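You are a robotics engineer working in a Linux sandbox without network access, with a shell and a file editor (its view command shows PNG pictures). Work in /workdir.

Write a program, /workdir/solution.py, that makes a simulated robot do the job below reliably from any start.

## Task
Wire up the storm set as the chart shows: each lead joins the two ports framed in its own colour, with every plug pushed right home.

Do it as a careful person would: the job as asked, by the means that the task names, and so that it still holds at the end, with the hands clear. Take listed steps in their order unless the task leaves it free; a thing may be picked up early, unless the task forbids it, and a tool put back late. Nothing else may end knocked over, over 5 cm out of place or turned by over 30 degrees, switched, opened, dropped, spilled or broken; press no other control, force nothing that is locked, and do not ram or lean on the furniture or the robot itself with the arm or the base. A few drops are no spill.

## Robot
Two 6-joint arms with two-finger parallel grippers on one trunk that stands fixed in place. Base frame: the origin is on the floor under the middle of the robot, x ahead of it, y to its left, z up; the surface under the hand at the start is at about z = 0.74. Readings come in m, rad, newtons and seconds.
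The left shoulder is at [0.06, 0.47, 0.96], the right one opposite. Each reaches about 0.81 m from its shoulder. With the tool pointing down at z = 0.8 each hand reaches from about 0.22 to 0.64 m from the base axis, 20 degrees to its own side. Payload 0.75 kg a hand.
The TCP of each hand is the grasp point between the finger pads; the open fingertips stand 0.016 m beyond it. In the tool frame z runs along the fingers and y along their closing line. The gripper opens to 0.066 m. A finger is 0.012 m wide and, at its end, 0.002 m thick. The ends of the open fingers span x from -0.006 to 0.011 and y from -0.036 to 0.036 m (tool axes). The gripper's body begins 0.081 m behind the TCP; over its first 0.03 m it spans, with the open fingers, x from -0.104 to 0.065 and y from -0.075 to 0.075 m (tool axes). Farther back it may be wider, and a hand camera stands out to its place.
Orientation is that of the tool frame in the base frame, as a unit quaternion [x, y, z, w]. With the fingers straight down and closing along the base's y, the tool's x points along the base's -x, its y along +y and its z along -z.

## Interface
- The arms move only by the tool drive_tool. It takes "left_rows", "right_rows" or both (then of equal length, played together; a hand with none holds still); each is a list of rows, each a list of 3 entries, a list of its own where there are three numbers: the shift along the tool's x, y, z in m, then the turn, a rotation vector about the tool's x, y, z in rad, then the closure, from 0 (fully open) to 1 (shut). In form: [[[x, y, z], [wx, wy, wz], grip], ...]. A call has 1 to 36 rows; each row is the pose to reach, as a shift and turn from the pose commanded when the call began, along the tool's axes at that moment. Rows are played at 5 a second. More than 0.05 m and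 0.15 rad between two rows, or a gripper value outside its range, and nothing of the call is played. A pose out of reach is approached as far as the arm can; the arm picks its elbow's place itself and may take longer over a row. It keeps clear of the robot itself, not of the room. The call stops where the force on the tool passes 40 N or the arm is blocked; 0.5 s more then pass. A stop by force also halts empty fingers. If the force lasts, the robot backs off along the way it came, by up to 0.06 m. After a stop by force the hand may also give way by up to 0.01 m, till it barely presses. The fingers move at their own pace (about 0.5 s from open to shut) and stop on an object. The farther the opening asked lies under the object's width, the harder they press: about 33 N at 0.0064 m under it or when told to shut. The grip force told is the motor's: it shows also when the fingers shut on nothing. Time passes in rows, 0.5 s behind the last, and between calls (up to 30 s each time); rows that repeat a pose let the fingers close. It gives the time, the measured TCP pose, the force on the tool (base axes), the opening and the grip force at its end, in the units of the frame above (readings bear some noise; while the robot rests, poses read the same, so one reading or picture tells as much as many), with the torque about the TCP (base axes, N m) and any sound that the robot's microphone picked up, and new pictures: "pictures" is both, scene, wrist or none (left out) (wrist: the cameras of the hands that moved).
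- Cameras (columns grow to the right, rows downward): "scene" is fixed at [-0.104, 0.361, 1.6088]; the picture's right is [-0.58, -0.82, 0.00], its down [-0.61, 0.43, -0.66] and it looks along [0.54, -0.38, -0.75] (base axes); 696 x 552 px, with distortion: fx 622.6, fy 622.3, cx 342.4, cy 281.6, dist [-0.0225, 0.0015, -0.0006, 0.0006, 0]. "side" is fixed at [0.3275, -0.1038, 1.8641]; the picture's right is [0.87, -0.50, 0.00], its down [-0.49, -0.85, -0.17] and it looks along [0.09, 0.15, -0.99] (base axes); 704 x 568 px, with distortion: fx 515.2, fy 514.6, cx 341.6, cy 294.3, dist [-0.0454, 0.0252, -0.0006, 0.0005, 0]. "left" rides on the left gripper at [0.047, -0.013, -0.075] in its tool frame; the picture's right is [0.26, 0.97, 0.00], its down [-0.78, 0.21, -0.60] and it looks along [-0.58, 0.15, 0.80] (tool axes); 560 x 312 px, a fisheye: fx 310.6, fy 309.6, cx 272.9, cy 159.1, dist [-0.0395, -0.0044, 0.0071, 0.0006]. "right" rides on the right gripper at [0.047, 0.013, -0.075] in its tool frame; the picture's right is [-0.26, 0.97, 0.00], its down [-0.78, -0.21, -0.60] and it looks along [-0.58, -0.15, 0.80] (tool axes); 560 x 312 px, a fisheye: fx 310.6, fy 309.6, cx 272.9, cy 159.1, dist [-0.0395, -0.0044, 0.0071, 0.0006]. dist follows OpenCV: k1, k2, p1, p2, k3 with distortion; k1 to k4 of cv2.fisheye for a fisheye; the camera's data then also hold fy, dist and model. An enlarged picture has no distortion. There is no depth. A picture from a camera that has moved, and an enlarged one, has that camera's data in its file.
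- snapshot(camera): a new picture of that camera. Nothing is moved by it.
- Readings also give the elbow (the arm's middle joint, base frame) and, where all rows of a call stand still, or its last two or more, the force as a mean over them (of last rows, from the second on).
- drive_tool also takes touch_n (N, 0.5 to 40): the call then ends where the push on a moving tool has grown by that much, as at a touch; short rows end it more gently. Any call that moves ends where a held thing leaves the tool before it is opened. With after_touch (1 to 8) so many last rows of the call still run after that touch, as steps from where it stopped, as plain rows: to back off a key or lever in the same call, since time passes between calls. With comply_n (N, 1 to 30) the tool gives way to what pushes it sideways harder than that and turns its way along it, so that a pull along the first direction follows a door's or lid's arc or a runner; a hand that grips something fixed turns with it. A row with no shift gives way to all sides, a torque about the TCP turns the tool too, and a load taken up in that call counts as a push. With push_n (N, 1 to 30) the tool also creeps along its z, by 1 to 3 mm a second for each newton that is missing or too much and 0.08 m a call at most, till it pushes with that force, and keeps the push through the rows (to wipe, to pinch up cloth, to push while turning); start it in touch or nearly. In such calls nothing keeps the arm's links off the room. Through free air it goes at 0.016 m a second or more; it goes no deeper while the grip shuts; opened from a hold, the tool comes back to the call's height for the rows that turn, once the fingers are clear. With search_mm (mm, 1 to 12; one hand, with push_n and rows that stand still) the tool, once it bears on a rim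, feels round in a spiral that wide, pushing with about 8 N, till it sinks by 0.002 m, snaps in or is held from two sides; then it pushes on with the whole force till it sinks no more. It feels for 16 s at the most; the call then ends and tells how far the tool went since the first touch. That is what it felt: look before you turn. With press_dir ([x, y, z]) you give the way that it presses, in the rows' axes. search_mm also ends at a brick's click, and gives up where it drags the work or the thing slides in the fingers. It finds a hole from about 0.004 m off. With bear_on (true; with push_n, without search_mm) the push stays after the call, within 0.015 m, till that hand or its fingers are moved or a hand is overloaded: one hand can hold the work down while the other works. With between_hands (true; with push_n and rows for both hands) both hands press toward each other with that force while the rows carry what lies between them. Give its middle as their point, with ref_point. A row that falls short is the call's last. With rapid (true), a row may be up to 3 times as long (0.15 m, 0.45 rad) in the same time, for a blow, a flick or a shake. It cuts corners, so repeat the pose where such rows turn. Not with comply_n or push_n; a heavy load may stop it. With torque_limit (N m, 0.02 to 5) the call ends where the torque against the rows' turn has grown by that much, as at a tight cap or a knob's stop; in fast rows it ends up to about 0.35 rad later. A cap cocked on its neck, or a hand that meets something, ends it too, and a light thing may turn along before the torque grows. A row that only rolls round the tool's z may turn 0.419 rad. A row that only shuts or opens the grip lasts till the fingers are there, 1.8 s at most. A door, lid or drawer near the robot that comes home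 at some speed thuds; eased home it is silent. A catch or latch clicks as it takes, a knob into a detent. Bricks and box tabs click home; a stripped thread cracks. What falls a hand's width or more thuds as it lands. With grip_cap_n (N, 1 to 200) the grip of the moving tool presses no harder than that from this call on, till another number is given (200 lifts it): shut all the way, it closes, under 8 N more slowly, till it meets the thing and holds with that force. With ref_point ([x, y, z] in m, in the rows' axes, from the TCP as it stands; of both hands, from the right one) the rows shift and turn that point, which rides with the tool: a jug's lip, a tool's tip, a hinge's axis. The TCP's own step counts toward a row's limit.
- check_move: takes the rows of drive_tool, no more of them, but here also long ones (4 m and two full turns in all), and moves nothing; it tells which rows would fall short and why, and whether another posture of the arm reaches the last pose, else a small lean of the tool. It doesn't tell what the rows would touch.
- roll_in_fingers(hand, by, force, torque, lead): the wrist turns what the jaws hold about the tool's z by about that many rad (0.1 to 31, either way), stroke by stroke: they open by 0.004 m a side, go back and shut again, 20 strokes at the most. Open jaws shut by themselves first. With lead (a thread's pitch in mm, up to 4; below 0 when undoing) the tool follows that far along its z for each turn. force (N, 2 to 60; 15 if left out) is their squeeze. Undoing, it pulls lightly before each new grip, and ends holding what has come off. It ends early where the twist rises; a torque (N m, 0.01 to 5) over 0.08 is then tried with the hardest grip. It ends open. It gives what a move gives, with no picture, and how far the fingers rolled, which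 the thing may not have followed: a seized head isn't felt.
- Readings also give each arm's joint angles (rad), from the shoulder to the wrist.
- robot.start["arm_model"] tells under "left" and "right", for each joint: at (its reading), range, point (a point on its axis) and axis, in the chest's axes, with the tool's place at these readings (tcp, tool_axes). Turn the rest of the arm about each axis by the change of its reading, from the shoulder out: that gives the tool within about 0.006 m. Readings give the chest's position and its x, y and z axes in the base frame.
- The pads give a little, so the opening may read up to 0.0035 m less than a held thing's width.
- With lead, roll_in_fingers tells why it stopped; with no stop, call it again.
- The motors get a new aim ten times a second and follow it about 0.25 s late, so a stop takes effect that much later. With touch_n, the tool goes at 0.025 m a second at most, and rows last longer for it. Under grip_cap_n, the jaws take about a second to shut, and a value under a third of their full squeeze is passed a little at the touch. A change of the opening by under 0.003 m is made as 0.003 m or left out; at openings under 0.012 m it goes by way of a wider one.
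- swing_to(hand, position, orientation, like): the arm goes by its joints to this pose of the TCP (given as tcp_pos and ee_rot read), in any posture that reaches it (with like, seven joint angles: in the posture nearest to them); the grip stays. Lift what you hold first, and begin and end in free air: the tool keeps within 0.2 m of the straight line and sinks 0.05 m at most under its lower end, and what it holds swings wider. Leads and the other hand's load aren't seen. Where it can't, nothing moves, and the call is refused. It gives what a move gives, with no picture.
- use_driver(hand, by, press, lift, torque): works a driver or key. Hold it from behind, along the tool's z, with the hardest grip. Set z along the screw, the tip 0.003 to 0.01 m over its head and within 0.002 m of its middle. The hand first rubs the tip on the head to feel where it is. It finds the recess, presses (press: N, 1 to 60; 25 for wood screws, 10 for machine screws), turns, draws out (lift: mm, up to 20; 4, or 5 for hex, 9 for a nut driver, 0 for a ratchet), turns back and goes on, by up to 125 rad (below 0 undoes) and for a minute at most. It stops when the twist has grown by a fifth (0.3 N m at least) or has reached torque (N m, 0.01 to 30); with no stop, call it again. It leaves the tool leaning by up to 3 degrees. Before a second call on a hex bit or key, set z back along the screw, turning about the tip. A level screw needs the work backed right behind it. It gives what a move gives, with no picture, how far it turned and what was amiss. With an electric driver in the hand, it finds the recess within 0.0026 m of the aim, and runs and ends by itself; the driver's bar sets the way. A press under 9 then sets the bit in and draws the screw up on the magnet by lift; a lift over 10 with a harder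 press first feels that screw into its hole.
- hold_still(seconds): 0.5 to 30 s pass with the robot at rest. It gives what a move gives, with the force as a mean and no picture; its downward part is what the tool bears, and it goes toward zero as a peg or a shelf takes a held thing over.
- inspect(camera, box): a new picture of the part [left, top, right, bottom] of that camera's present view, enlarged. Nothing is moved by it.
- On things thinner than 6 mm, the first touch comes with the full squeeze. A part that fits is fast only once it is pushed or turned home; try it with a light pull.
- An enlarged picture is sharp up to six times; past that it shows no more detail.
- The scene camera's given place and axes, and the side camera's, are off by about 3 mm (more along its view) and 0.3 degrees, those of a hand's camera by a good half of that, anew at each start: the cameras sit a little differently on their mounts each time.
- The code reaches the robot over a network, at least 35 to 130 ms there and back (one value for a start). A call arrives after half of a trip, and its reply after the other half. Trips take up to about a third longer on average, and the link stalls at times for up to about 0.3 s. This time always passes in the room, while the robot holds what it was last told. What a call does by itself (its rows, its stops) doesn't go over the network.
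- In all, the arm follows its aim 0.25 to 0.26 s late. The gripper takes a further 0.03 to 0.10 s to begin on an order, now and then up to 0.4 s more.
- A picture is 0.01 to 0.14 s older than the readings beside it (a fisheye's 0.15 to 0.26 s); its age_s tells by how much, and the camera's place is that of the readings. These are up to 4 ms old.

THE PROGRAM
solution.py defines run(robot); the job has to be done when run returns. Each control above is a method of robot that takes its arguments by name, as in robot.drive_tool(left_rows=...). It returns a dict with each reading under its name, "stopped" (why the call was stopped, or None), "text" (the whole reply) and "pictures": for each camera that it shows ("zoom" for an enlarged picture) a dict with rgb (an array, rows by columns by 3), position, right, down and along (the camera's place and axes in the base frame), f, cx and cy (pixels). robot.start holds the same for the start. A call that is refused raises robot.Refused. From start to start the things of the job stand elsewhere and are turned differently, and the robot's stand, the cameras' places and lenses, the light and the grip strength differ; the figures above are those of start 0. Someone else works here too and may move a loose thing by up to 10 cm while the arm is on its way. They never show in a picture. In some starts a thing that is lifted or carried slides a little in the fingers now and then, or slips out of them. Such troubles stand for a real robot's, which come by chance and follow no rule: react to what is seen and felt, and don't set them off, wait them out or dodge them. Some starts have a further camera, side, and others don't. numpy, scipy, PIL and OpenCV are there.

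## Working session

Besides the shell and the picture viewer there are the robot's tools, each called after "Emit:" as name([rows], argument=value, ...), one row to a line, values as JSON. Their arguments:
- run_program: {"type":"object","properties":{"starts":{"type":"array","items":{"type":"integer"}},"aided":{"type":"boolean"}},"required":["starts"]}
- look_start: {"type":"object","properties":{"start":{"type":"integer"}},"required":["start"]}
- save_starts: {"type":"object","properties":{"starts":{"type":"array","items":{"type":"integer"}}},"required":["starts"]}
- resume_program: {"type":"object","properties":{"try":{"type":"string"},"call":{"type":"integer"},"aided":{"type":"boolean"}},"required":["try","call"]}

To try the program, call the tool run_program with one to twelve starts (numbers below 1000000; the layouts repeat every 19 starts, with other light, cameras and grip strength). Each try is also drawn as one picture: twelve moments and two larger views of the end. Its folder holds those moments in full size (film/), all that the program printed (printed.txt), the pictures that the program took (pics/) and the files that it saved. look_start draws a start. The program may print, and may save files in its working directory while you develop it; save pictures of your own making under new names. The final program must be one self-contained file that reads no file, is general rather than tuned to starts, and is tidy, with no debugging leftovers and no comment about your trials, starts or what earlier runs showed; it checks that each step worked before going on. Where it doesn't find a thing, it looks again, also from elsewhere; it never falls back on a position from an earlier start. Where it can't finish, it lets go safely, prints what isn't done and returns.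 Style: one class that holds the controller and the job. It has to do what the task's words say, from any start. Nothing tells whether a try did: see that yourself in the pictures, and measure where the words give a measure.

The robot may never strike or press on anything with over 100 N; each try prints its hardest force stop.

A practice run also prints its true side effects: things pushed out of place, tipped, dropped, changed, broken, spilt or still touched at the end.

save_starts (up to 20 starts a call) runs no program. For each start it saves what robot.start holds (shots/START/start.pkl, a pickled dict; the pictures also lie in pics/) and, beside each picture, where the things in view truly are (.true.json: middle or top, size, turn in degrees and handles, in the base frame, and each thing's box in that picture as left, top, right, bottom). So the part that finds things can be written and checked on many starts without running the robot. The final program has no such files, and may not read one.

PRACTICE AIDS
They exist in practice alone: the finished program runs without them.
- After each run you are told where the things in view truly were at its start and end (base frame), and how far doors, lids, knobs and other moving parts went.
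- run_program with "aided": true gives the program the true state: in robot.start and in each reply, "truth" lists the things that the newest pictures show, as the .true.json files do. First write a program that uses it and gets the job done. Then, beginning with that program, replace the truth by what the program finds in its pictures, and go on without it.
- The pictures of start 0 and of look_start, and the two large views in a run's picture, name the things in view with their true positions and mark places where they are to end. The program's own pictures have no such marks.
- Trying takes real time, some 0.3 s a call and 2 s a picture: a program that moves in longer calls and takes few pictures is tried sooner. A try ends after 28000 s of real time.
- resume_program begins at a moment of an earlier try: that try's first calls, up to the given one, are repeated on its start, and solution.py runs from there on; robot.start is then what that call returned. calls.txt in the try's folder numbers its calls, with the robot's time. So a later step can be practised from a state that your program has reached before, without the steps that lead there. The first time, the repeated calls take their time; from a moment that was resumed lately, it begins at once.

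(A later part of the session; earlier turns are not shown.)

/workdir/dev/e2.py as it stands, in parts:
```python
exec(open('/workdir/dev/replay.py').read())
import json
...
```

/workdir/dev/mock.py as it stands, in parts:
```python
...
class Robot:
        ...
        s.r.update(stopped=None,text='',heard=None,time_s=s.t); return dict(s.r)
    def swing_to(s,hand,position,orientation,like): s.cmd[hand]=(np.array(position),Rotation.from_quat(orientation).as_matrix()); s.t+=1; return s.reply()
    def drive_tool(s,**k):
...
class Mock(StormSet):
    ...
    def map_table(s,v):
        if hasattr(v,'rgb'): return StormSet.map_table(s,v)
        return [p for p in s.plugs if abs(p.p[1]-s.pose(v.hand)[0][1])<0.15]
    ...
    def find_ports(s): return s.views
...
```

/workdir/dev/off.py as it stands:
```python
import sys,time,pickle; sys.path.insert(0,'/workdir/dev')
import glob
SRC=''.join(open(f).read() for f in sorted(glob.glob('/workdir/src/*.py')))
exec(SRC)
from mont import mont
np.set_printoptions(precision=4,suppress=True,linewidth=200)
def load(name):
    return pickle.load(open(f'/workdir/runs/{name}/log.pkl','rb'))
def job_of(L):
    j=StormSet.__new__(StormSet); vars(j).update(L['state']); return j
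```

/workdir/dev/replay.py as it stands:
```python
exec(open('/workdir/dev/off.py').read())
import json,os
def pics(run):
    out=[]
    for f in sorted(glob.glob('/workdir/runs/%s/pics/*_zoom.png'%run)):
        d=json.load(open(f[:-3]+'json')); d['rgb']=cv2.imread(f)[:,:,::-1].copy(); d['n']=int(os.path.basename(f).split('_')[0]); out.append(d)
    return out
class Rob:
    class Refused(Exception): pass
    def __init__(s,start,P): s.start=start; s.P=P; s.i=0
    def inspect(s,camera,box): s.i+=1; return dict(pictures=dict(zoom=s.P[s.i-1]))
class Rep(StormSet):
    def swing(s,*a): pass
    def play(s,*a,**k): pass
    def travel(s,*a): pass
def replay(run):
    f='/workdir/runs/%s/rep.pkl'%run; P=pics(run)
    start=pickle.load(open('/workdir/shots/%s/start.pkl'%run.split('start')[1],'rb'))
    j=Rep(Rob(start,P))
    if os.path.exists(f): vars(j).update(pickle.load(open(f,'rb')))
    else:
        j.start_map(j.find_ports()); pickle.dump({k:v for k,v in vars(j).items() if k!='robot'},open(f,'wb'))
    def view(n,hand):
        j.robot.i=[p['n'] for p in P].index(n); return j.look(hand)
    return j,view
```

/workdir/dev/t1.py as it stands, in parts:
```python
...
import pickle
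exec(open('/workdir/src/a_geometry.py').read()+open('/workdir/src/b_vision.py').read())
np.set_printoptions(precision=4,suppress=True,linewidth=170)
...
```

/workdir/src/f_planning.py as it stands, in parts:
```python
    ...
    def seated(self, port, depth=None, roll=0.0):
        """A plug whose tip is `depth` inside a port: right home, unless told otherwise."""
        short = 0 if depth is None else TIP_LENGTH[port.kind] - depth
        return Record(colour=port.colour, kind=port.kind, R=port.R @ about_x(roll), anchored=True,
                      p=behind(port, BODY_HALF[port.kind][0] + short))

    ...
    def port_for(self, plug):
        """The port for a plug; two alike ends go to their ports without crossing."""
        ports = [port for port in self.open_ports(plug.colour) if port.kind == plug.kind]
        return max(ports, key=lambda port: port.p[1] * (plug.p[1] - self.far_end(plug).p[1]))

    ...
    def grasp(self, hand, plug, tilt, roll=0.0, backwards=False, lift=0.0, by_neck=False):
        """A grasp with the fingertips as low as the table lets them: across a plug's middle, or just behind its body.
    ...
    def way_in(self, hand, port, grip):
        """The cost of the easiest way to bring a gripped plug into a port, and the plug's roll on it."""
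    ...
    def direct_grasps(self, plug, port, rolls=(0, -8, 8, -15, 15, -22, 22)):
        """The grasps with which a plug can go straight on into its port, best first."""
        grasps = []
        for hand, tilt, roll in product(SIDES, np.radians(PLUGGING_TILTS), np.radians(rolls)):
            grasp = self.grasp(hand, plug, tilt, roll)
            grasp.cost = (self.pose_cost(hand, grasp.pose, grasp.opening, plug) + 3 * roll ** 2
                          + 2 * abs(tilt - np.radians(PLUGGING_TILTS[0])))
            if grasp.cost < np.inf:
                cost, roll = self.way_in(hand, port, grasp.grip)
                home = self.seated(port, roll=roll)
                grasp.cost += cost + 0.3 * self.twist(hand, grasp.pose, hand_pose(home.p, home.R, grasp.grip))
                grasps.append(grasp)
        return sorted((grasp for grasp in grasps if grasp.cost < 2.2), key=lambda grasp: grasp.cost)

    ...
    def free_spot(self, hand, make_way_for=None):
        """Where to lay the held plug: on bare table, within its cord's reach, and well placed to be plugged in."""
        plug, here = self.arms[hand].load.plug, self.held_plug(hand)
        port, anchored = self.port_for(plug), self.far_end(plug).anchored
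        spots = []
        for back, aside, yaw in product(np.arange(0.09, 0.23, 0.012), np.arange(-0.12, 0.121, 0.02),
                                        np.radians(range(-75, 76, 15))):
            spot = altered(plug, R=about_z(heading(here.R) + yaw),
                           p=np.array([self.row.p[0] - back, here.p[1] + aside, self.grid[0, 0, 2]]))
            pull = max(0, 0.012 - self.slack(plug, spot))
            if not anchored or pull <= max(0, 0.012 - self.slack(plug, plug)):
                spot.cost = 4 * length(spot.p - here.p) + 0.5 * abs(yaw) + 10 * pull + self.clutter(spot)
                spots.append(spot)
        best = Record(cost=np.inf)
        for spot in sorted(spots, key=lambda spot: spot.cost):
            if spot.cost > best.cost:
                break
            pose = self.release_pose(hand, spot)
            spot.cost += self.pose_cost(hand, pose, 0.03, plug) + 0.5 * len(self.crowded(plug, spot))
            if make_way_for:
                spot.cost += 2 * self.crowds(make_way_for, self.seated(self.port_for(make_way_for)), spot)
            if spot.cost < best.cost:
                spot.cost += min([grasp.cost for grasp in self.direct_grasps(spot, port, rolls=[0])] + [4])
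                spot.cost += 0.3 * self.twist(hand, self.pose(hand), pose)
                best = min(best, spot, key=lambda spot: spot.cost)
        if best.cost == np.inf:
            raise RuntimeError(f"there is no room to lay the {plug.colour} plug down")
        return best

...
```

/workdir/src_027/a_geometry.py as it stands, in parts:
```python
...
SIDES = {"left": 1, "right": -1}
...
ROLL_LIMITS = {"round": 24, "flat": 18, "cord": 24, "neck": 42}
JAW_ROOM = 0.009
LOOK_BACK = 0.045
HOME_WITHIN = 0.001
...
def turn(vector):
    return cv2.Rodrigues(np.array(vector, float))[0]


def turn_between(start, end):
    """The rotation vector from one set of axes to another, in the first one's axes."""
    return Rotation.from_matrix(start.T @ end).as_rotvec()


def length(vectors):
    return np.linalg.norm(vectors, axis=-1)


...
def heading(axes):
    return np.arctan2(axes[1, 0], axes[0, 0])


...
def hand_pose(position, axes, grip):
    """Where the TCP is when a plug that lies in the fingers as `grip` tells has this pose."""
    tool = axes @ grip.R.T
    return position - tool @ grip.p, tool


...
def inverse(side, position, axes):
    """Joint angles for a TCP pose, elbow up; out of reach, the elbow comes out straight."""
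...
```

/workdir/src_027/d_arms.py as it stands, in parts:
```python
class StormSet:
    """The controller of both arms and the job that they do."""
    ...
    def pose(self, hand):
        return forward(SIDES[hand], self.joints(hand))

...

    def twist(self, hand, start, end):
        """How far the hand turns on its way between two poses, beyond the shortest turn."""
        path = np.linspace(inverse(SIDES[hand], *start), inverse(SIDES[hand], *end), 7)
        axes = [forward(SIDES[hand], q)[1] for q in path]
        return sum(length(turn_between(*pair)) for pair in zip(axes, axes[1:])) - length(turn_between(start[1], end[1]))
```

View /workdir/v/ends.png

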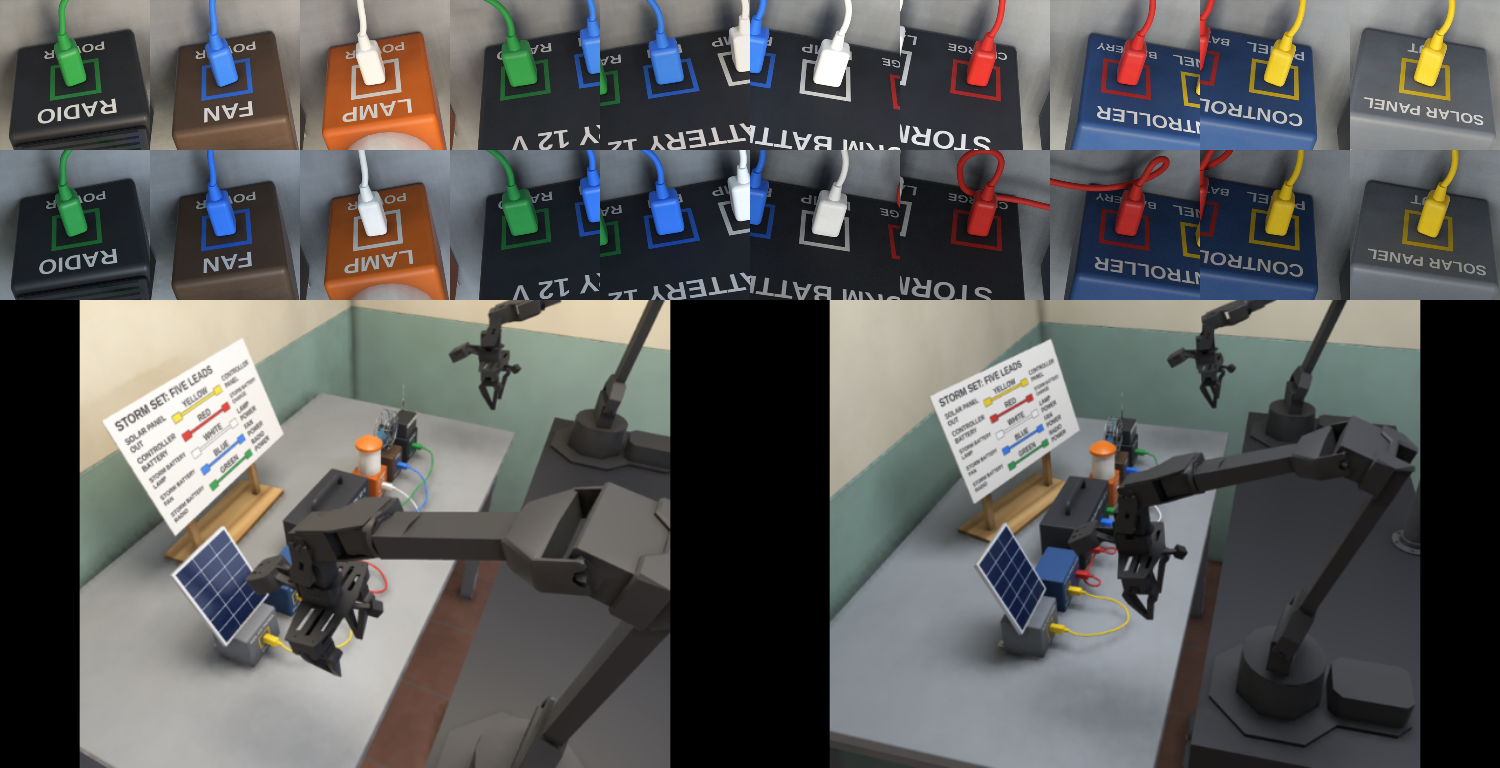

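View /workdir/v/s1075.png

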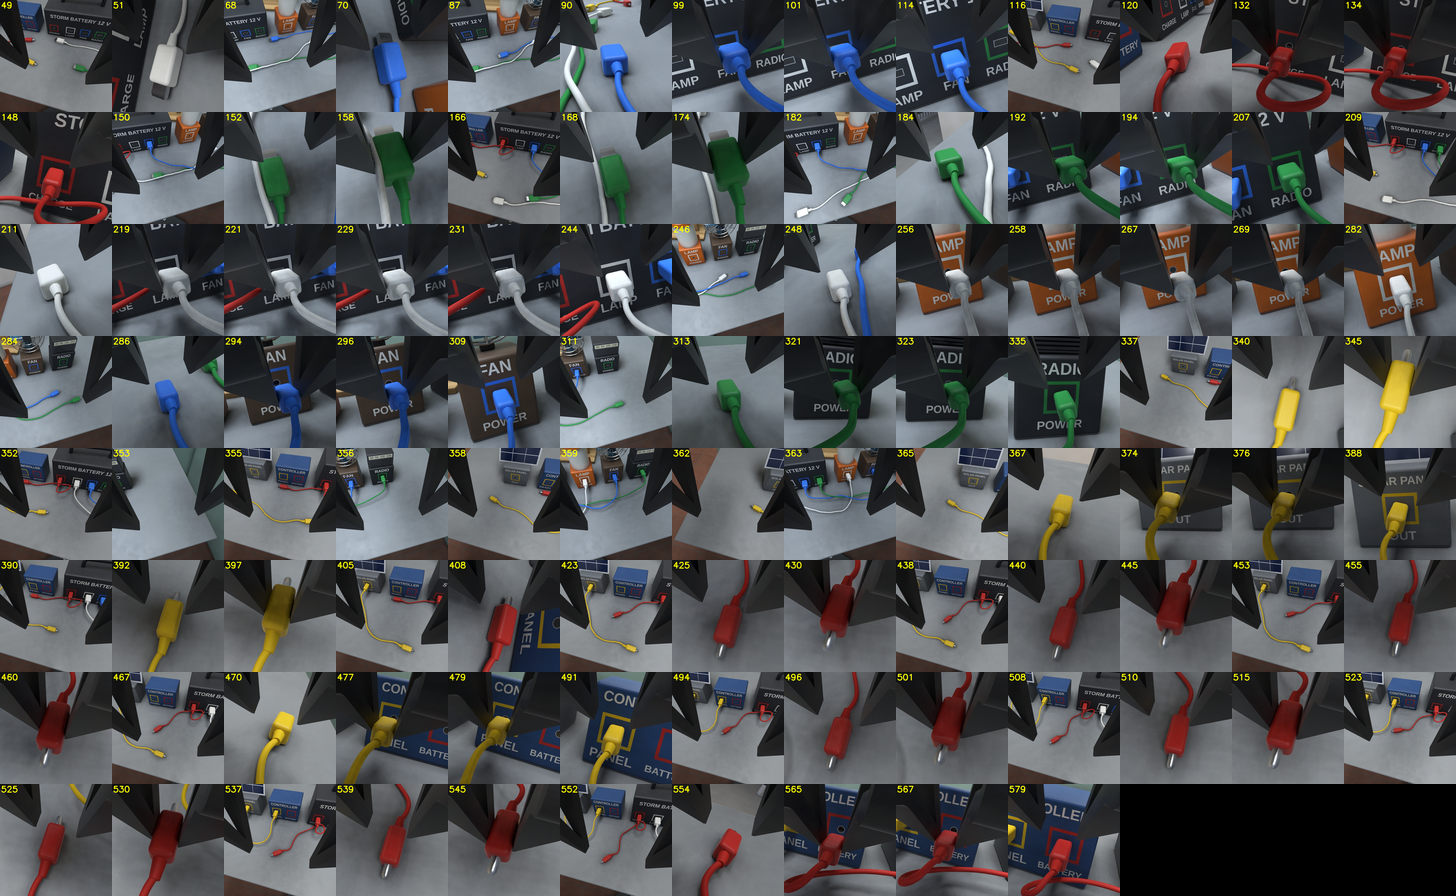

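Emit:
save_starts(starts=[1075])

```text
shots/1075: start.pkl, pics/000_scene.true.json, pics/000_right.true.json, pics/000_left.true.json, pics/000_side.true.json
```

```bash
cd /workdir; cat > dev/e3.py <<'EOF'
exec(open('/workdir/dev/replay.py').read())
import json
j,view=replay('028_start1075')
d=json.load(open('/workdir/runs/028_start1075/pics/116_zoom.json')); print(d['position'])
sh=j.map_table(view(116,'left'))
for p in sh:
    if p: print(p.colour,p.kind,p.p.round(4),np.degrees(heading(p.R)).round(1))
w=[p for p in sh if p and p.colour=='red'][0]; port=j.port_for(w)
for g in j.direct_grasps(w,port)[:8]:
    c,roll=j.way_in(g.hand,port,g.grip); home=j.seated(port,roll=roll); end=hand_pose(home.p,home.R,g.grip)
    print(g.hand,np.degrees(g.style[:2]).round(),round(g.cost,2),'twist',round(j.twist(g.hand,g.pose,end),2),inverse(SIDES[g.hand],*g.pose),inverse(SIDES[g.hand],*end))
EOF
python3 dev/e3.py; cat dev/mock.py; ls runs/*/log.pkl | sed 's/runs.//;s/.log.pkl//' | tail -45 | tr '\n' ' '; nproc
```

```text
[0.2346, 0.1518, 1.0283]
red round [0.4239 0.1994 0.7445] -78.2
yellow round [0.3367 0.1547 0.7436] -101.6
left [45. 22.] 2.19 twist 3.49 [0.4588 0.5971 2.2382 2.3856 0.6103 2.9   ] [ 0.972   0.6764  1.7176 -1.2565  0.6638  1.9875]
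exec(open('/workdir/dev/off.py').read())
import copy
class Robot:
    class Refused(Exception): pass
    def __init__(s,job): s.job=job; s.cmd={h:job.read_pose(h) for h in SIDES}; s.r=dict(job.reading); s.t=0; s.minstand=1
    def reply(s):
        for h,(p,R) in s.cmd.items():
            side=SIDES[h]; q=inverse(side,p,R); q=q+joint_lag(side,q)[0]; p,R=forward(side,q)
            s.r[h+'_tcp_pos']=p.tolist(); s.r[h+'_ee_rot']=Rotation.from_matrix(R).as_quat().tolist(); s.r[h+'_contact_force']=[0,0,0]
        s.r.update(stopped=None,text='',heard=None,time_s=s.t); return dict(s.r)
    def swing_to(s,hand,position,orientation,like): s.cmd[hand]=(np.array(position),Rotation.from_quat(orientation).as_matrix()); s.t+=1; return s.reply()
    def drive_tool(s,**k):
        for key,rows in k.items():
            h=key[:-5]; p,R=s.cmd[h]
            for a,b,g in rows:
                s.cmd[h]=(p+R@a,R@turn(b)); s.minstand=min(s.minstand,distance_to_stand(hand_points(0.03)@s.cmd[h][1].T+s.cmd[h][0]).min())
            s.r[h+'_gripper_width']=(1-g)*FULL_OPENING if g<1 else s.job.width
        s.t+=0.5+0.2*len(rows); return s.reply()
nm=lambda p:p.colour[0]+p.kind[0]
class Mock(StormSet):
    def follow(s,paths,hold=0,force=None):
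        StormSet.follow(s,paths,hold,force)
        for h,path in paths.items():
            p,R=forward(SIDES[h],path[-1]-s.arms[h].errors[:6]); s.reading[h+'_tcp_pos']=p.tolist(); s.reading[h+'_ee_rot']=Rotation.from_matrix(R).as_quat().tolist(); s.arms[h].bias*=0
    def look(s,hand,*a): return Record(hand=hand)
    def map_table(s,v):
        if hasattr(v,'rgb'): return StormSet.map_table(s,v)
        return [p for p in s.plugs if abs(p.p[1]-s.pose(v.hand)[0][1])<0.15]
    def look_closely(s,hand,plug): s.width=2*BODY_HALF[plug.kind][1]-0.001; return altered(plug,p=np.r_[plug.p[:2],s.table+0.007])
    def look_at_cord(s,hand,st): return st
    def measure_grip(s,hand,v): s.arms[hand].load.seen=True
    def sight(s,hand,port): s.arms[hand].load.seen=True; return port
    def push_home(s,*a): s.sounds.append('snap'); s.out.append('IN'); return True
    def check_port(s,*a): pass
    def erase(s,plug): s.labels[(s.labels==COLOURS.index(plug.colour))&(length(s.grid-plug.p)<0.12)]=BARE
    def take(s,plug,g): StormSet.take(s,plug,g); s.out.append('(%s t%.0f r%.0f%s)'%(g.hand[0],np.degrees(g.style[0]),np.degrees(g.roll),' NECK' if g.by_neck else '')); s.erase(plug)
    def drag(s,plug,plan): s.width=0.004; s.out.append('DRAG%s'%(plan.shift[:2]*1e3).round()); s.erase(plug); StormSet.drag(s,plug,plan)
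    def lay_down(s,hand,w=None): p=s.arms[hand].load.plug; StormSet.lay_down(s,hand,w); s.out.append('->d%.0f'%(s.distance_to_row(p.p)*1e3))
    def handle(s,plug,due): s.out.append(' '+nm(plug)+('' if plug is due else '/'+nm(due))+'%.0f'%(s.distance_to_devices(plug.p)*1e3)+('C' if s.covered(plug) else '')); StormSet.handle(s,plug,due)
    def find_ports(s): return s.views
for r in sys.argv[1:]:
    L=load(r); j=Mock.__new__(Mock); vars(j).update(L['state']); vars(j).pop('clutter',0); j.plugs=[]; j.spans={}; j.sounds=[]; j.idle_sweeps=0; j.out=[]
    for p in j.ports: p.filled=False; p.short=0; p.pushes=0
    for a in j.arms.values(): a.load=None
    if len(j.ports)<10 or any(p.kind is None for p in j.ports): print(r,'ports',len(j.ports)); continue
    j.views=[j.placed(v) for v in L['views'] if v.tag in('sweep','<listcomp>')][:8]
    j.robot=Robot(j); t=time.time(); j.wire_up(); print(r[4:],'cpu %.0f t%.0f stand %.3f'%(time.time()-t,j.robot.t,j.robot.minstand),''.join(j.out))
011_start3 011_start4 011_start6 011_start8 011_start9 012_start0 012_start1 012_start5 012_start8 013_start0 013_start1 013_start10 013_start11 013_start13 013_start17 013_start2 013_start3 013_start4 013_start5 013_start6 013_start7 014_start11 014_start12 014_start14 014_start15 014_start16 014_start17 014_start18 014_start2 014_start4 014_start6 014_start8 014_start9 015_start19 015_start20 015_start21 015_start22 015_start24 015_start25 015_start26 015_start29 015_start30 015_start32 015_start35 015_start36 2
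```

```bash
cd /workdir; python3 - <<'EOF'
s=open('dev/mock.py').read()
s=s.replace("    def find_ports(s): return s.views","""    def find_ports(s): return s.views
    def bring(s,hand,p,R):
        if s.arms[hand].load:
            t=s.twist(hand,s.pose(hand),(p,R)); sh=length(turn_between(s.pose(hand)[1],R))
            if t>0.4: s.out.append('<TW%.1f+%.1f>'%(sh,t))
        StormSet.bring(s,hand,p,R)""")
open('dev/mock.py','w').write(s)
EOF
A="015_start19 015_start20 015_start21 015_start22 014_start4 015_start24 015_start25 015_start26 014_start8 014_start9"; B="015_start29 015_start30 014_start12 015_start32 014_start14 014_start15 015_start35 015_start36 014_start18"
(OMP_NUM_THREADS=1 python3 dev/mock.py $A > v/m1.txt 2>&1 &  OMP_NUM_THREADS=1 python3 dev/mock.py $B > v/m2.txt 2>&1; wait); cat v/m1.txt v/m2.txt > v/before.txt; grep -c "All plugs" v/before.txt; grep start v/before.txt | awk '{printf "%s %s:", $1,$4; for(i=7;i<=NF;i++) if($i~/TW/) printf " %s",$i; print ""}'
```

```text
19
start19 t363: r0)<TW1.6+1.0>IN r0)<TW1.7+0.7>IN r0)<TW1.6+0.5>IN
start20 t371: r0)<TW1.7+1.1>IN r0)<TW1.8+0.9>IN r0)<TW1.7+0.7>IN r0)<TW1.9+0.9>IN r-8)<TW1.7+0.8>IN
start21 t328: r0)<TW1.8+1.0>IN r0)<TW1.6+0.6>IN r0)<TW1.9+0.7>IN r0)<TW1.9+0.9>IN
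start22 t342: r0)<TW1.4+1.4>IN r0)<TW1.9+0.7>IN r-8)<TW1.6+1.2>IN
start4 t363: r8)<TW1.9+1.2>IN r0)<TW1.6+0.8>IN r8)<TW1.6+0.7>IN r-8)<TW1.5+0.9>IN
start24 t377: r8)<TW1.5+1.2>IN r8)<TW1.6+1.2>IN r0)<TW2.1+1.0>IN r-8)<TW1.6+0.7>IN r0)<TW1.6+1.0>IN
start25 t359: r8)<TW1.5+0.6>IN r8)<TW1.7+0.8>IN r0)<TW1.3+1.2>IN
start26 t369: r-8)<TW1.5+0.9>IN r0)<TW1.6+0.5>IN r0)<TW1.6+1.3>IN r8)<TW1.6+0.7>IN r0)<TW1.7+1.0>IN
start8 t370: r0)<TW1.9+0.7>IN r0)<TW1.9+0.9>IN r0)<TW1.5+0.6>IN r0)<TW1.6+0.8>IN r0)<TW1.6+0.7>IN
start9 t346: r15)<TW1.4+0.7>IN r0)<TW1.6+0.5>IN r0)<TW1.6+0.8>IN r0)<TW1.7+1.1>IN
start29 t365: r0)<TW1.7+0.7>IN r0)<TW1.9+0.7>IN r8)<TW1.6+1.0>IN r0)<TW1.6+1.4>IN r0)<TW1.9+0.7>IN
start30 t429: r0)<TW1.4+1.0>IN r-8)<TW1.4+1.2>IN r8)<TW1.5+0.7>IN r-8)<TW1.8+1.3>IN
start12 t331: r0)<TW1.6+1.0>IN r-15)<TW1.7+0.9>IN r0)<TW1.7+0.9>IN r0)<TW1.6+1.0>IN r15)<TW1.6+0.6>IN
start32 t358: r0)<TW1.6+0.9>IN r0)<TW1.6+0.7>IN r8)<TW1.6+1.0>IN r0)<TW1.8+1.1>IN r0)<TW1.8+0.6>IN
start14 t366: r0)<TW1.6+1.0>IN r0)<TW1.7+0.5>IN r-8)<TW1.8+1.2>IN
start15 t342: r0)<TW1.2+1.3>IN r8)<TW1.5+0.5>IN r0)<TW1.7+0.8>IN r0)<TW2.3+0.9>IN
start35 t319: r8)<TW1.6+1.0>IN r0)<TW1.6+1.0>IN r8)<TW1.5+0.5>IN
start36 t341: r8)<TW1.6+0.8>IN r8)<TW1.7+0.5>IN r0)<TW1.7+1.0>IN
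start18 t313: r-8)<TW1.4+0.8>IN r-15)<TW1.7+0.6>IN r0)<TW1.7+0.8>IN r0)<TW1.5+0.8>IN r8)<TW1.6+0.8>IN
```

```bash
cd /workdir; python3 - <<'EOF'
def sub(f,a,b):
    s=open(f).read(); assert s.count(a)==1,(f,a,s.count(a)); open(f,'w').write(s.replace(a,b))
sub('src/d_arms.py','''    def twist(self, hand, start, end):
        """How far the hand turns on its way between two poses, beyond the shortest turn."""''','''    def twist_cost(self, hand, start, end):
        """The cost of a move's turning beyond the shortest turn. The long way round would curl a held cord."""''')
sub('src/d_arms.py','''        return sum(length(turn_between(*pair)) for pair in zip(axes, axes[1:])) - length(turn_between(start[1], end[1]))''','''        way = sum(length(turn_between(*pair)) for pair in zip(axes, axes[1:]))
        extra = way - length(turn_between(start[1], end[1]))
        return 0.3 * extra if extra < MOST_EXTRA_TURN else np.inf''')
sub('src/f_planning.py','cost + 0.3 * self.twist(hand, grasp.pose','cost + self.twist_cost(hand, grasp.pose')
sub('src/f_planning.py','spot.cost += 0.3 * self.twist(hand,','spot.cost += self.twist_cost(hand,')
sub('src/a_geometry.py','''JAW_ROOM = 0.009
''','''MOST_EXTRA_TURN = np.radians(115)
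JAW_ROOM = 0.009
''')
sub('dev/mock.py','t=s.twist(hand,s.pose(hand),(p,R))','t=s.twist_cost(hand,s.pose(hand),(p,R))/0.3')
sub('dev/e3.py','j.twist(','j.twist_cost(')
EOF
grep -n "twist" src/*.py dev/harness.py; ./final.sh; awk 'length>120' solution.py; python3 -c "import solution; print('ok')"; python3 dev/e3.py
A="015_start19 015_start20 015_start21 015_start22 014_start4 015_start24 015_start25 015_start26 014_start8 014_start9"; B="015_start29 015_start30 014_start12 015_start32 014_start14 014_start15 015_start35 015_start36 014_start18"
(OMP_NUM_THREADS=1 python3 dev/mock.py $A > v/m1.txt 2>&1 &  OMP_NUM_THREADS=1 python3 dev/mock.py $B > v/m2.txt 2>&1; wait); cat v/m1.txt v/m2.txt > v/after.txt; grep -c "All plugs" v/after.txt; diff <(sed 's/cpu [0-9]*//' v/before.txt) <(sed 's/cpu [0-9]*//' v/after.txt) && echo same plans
```

```text
src/d_arms.py:205:    def twist_cost(self, hand, start, end):
src/f_planning.py:126:                grasp.cost += cost + self.twist_cost(hand, grasp.pose, hand_pose(home.p, home.R, grasp.grip))
src/f_planning.py:176:                spot.cost += self.twist_cost(hand, self.pose(hand), pose)
1638 solution.py
ok
[0.2346, 0.1518, 1.0283]
red round [0.4239 0.1994 0.7445] -78.2
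yellow round [0.3367 0.1547 0.7436] -101.6
19
same plans
```

```bash
cd /workdir; cp solution.py solution_029.py; rm -rf src_029; cp -r src src_029
```

```text
(no output)
```

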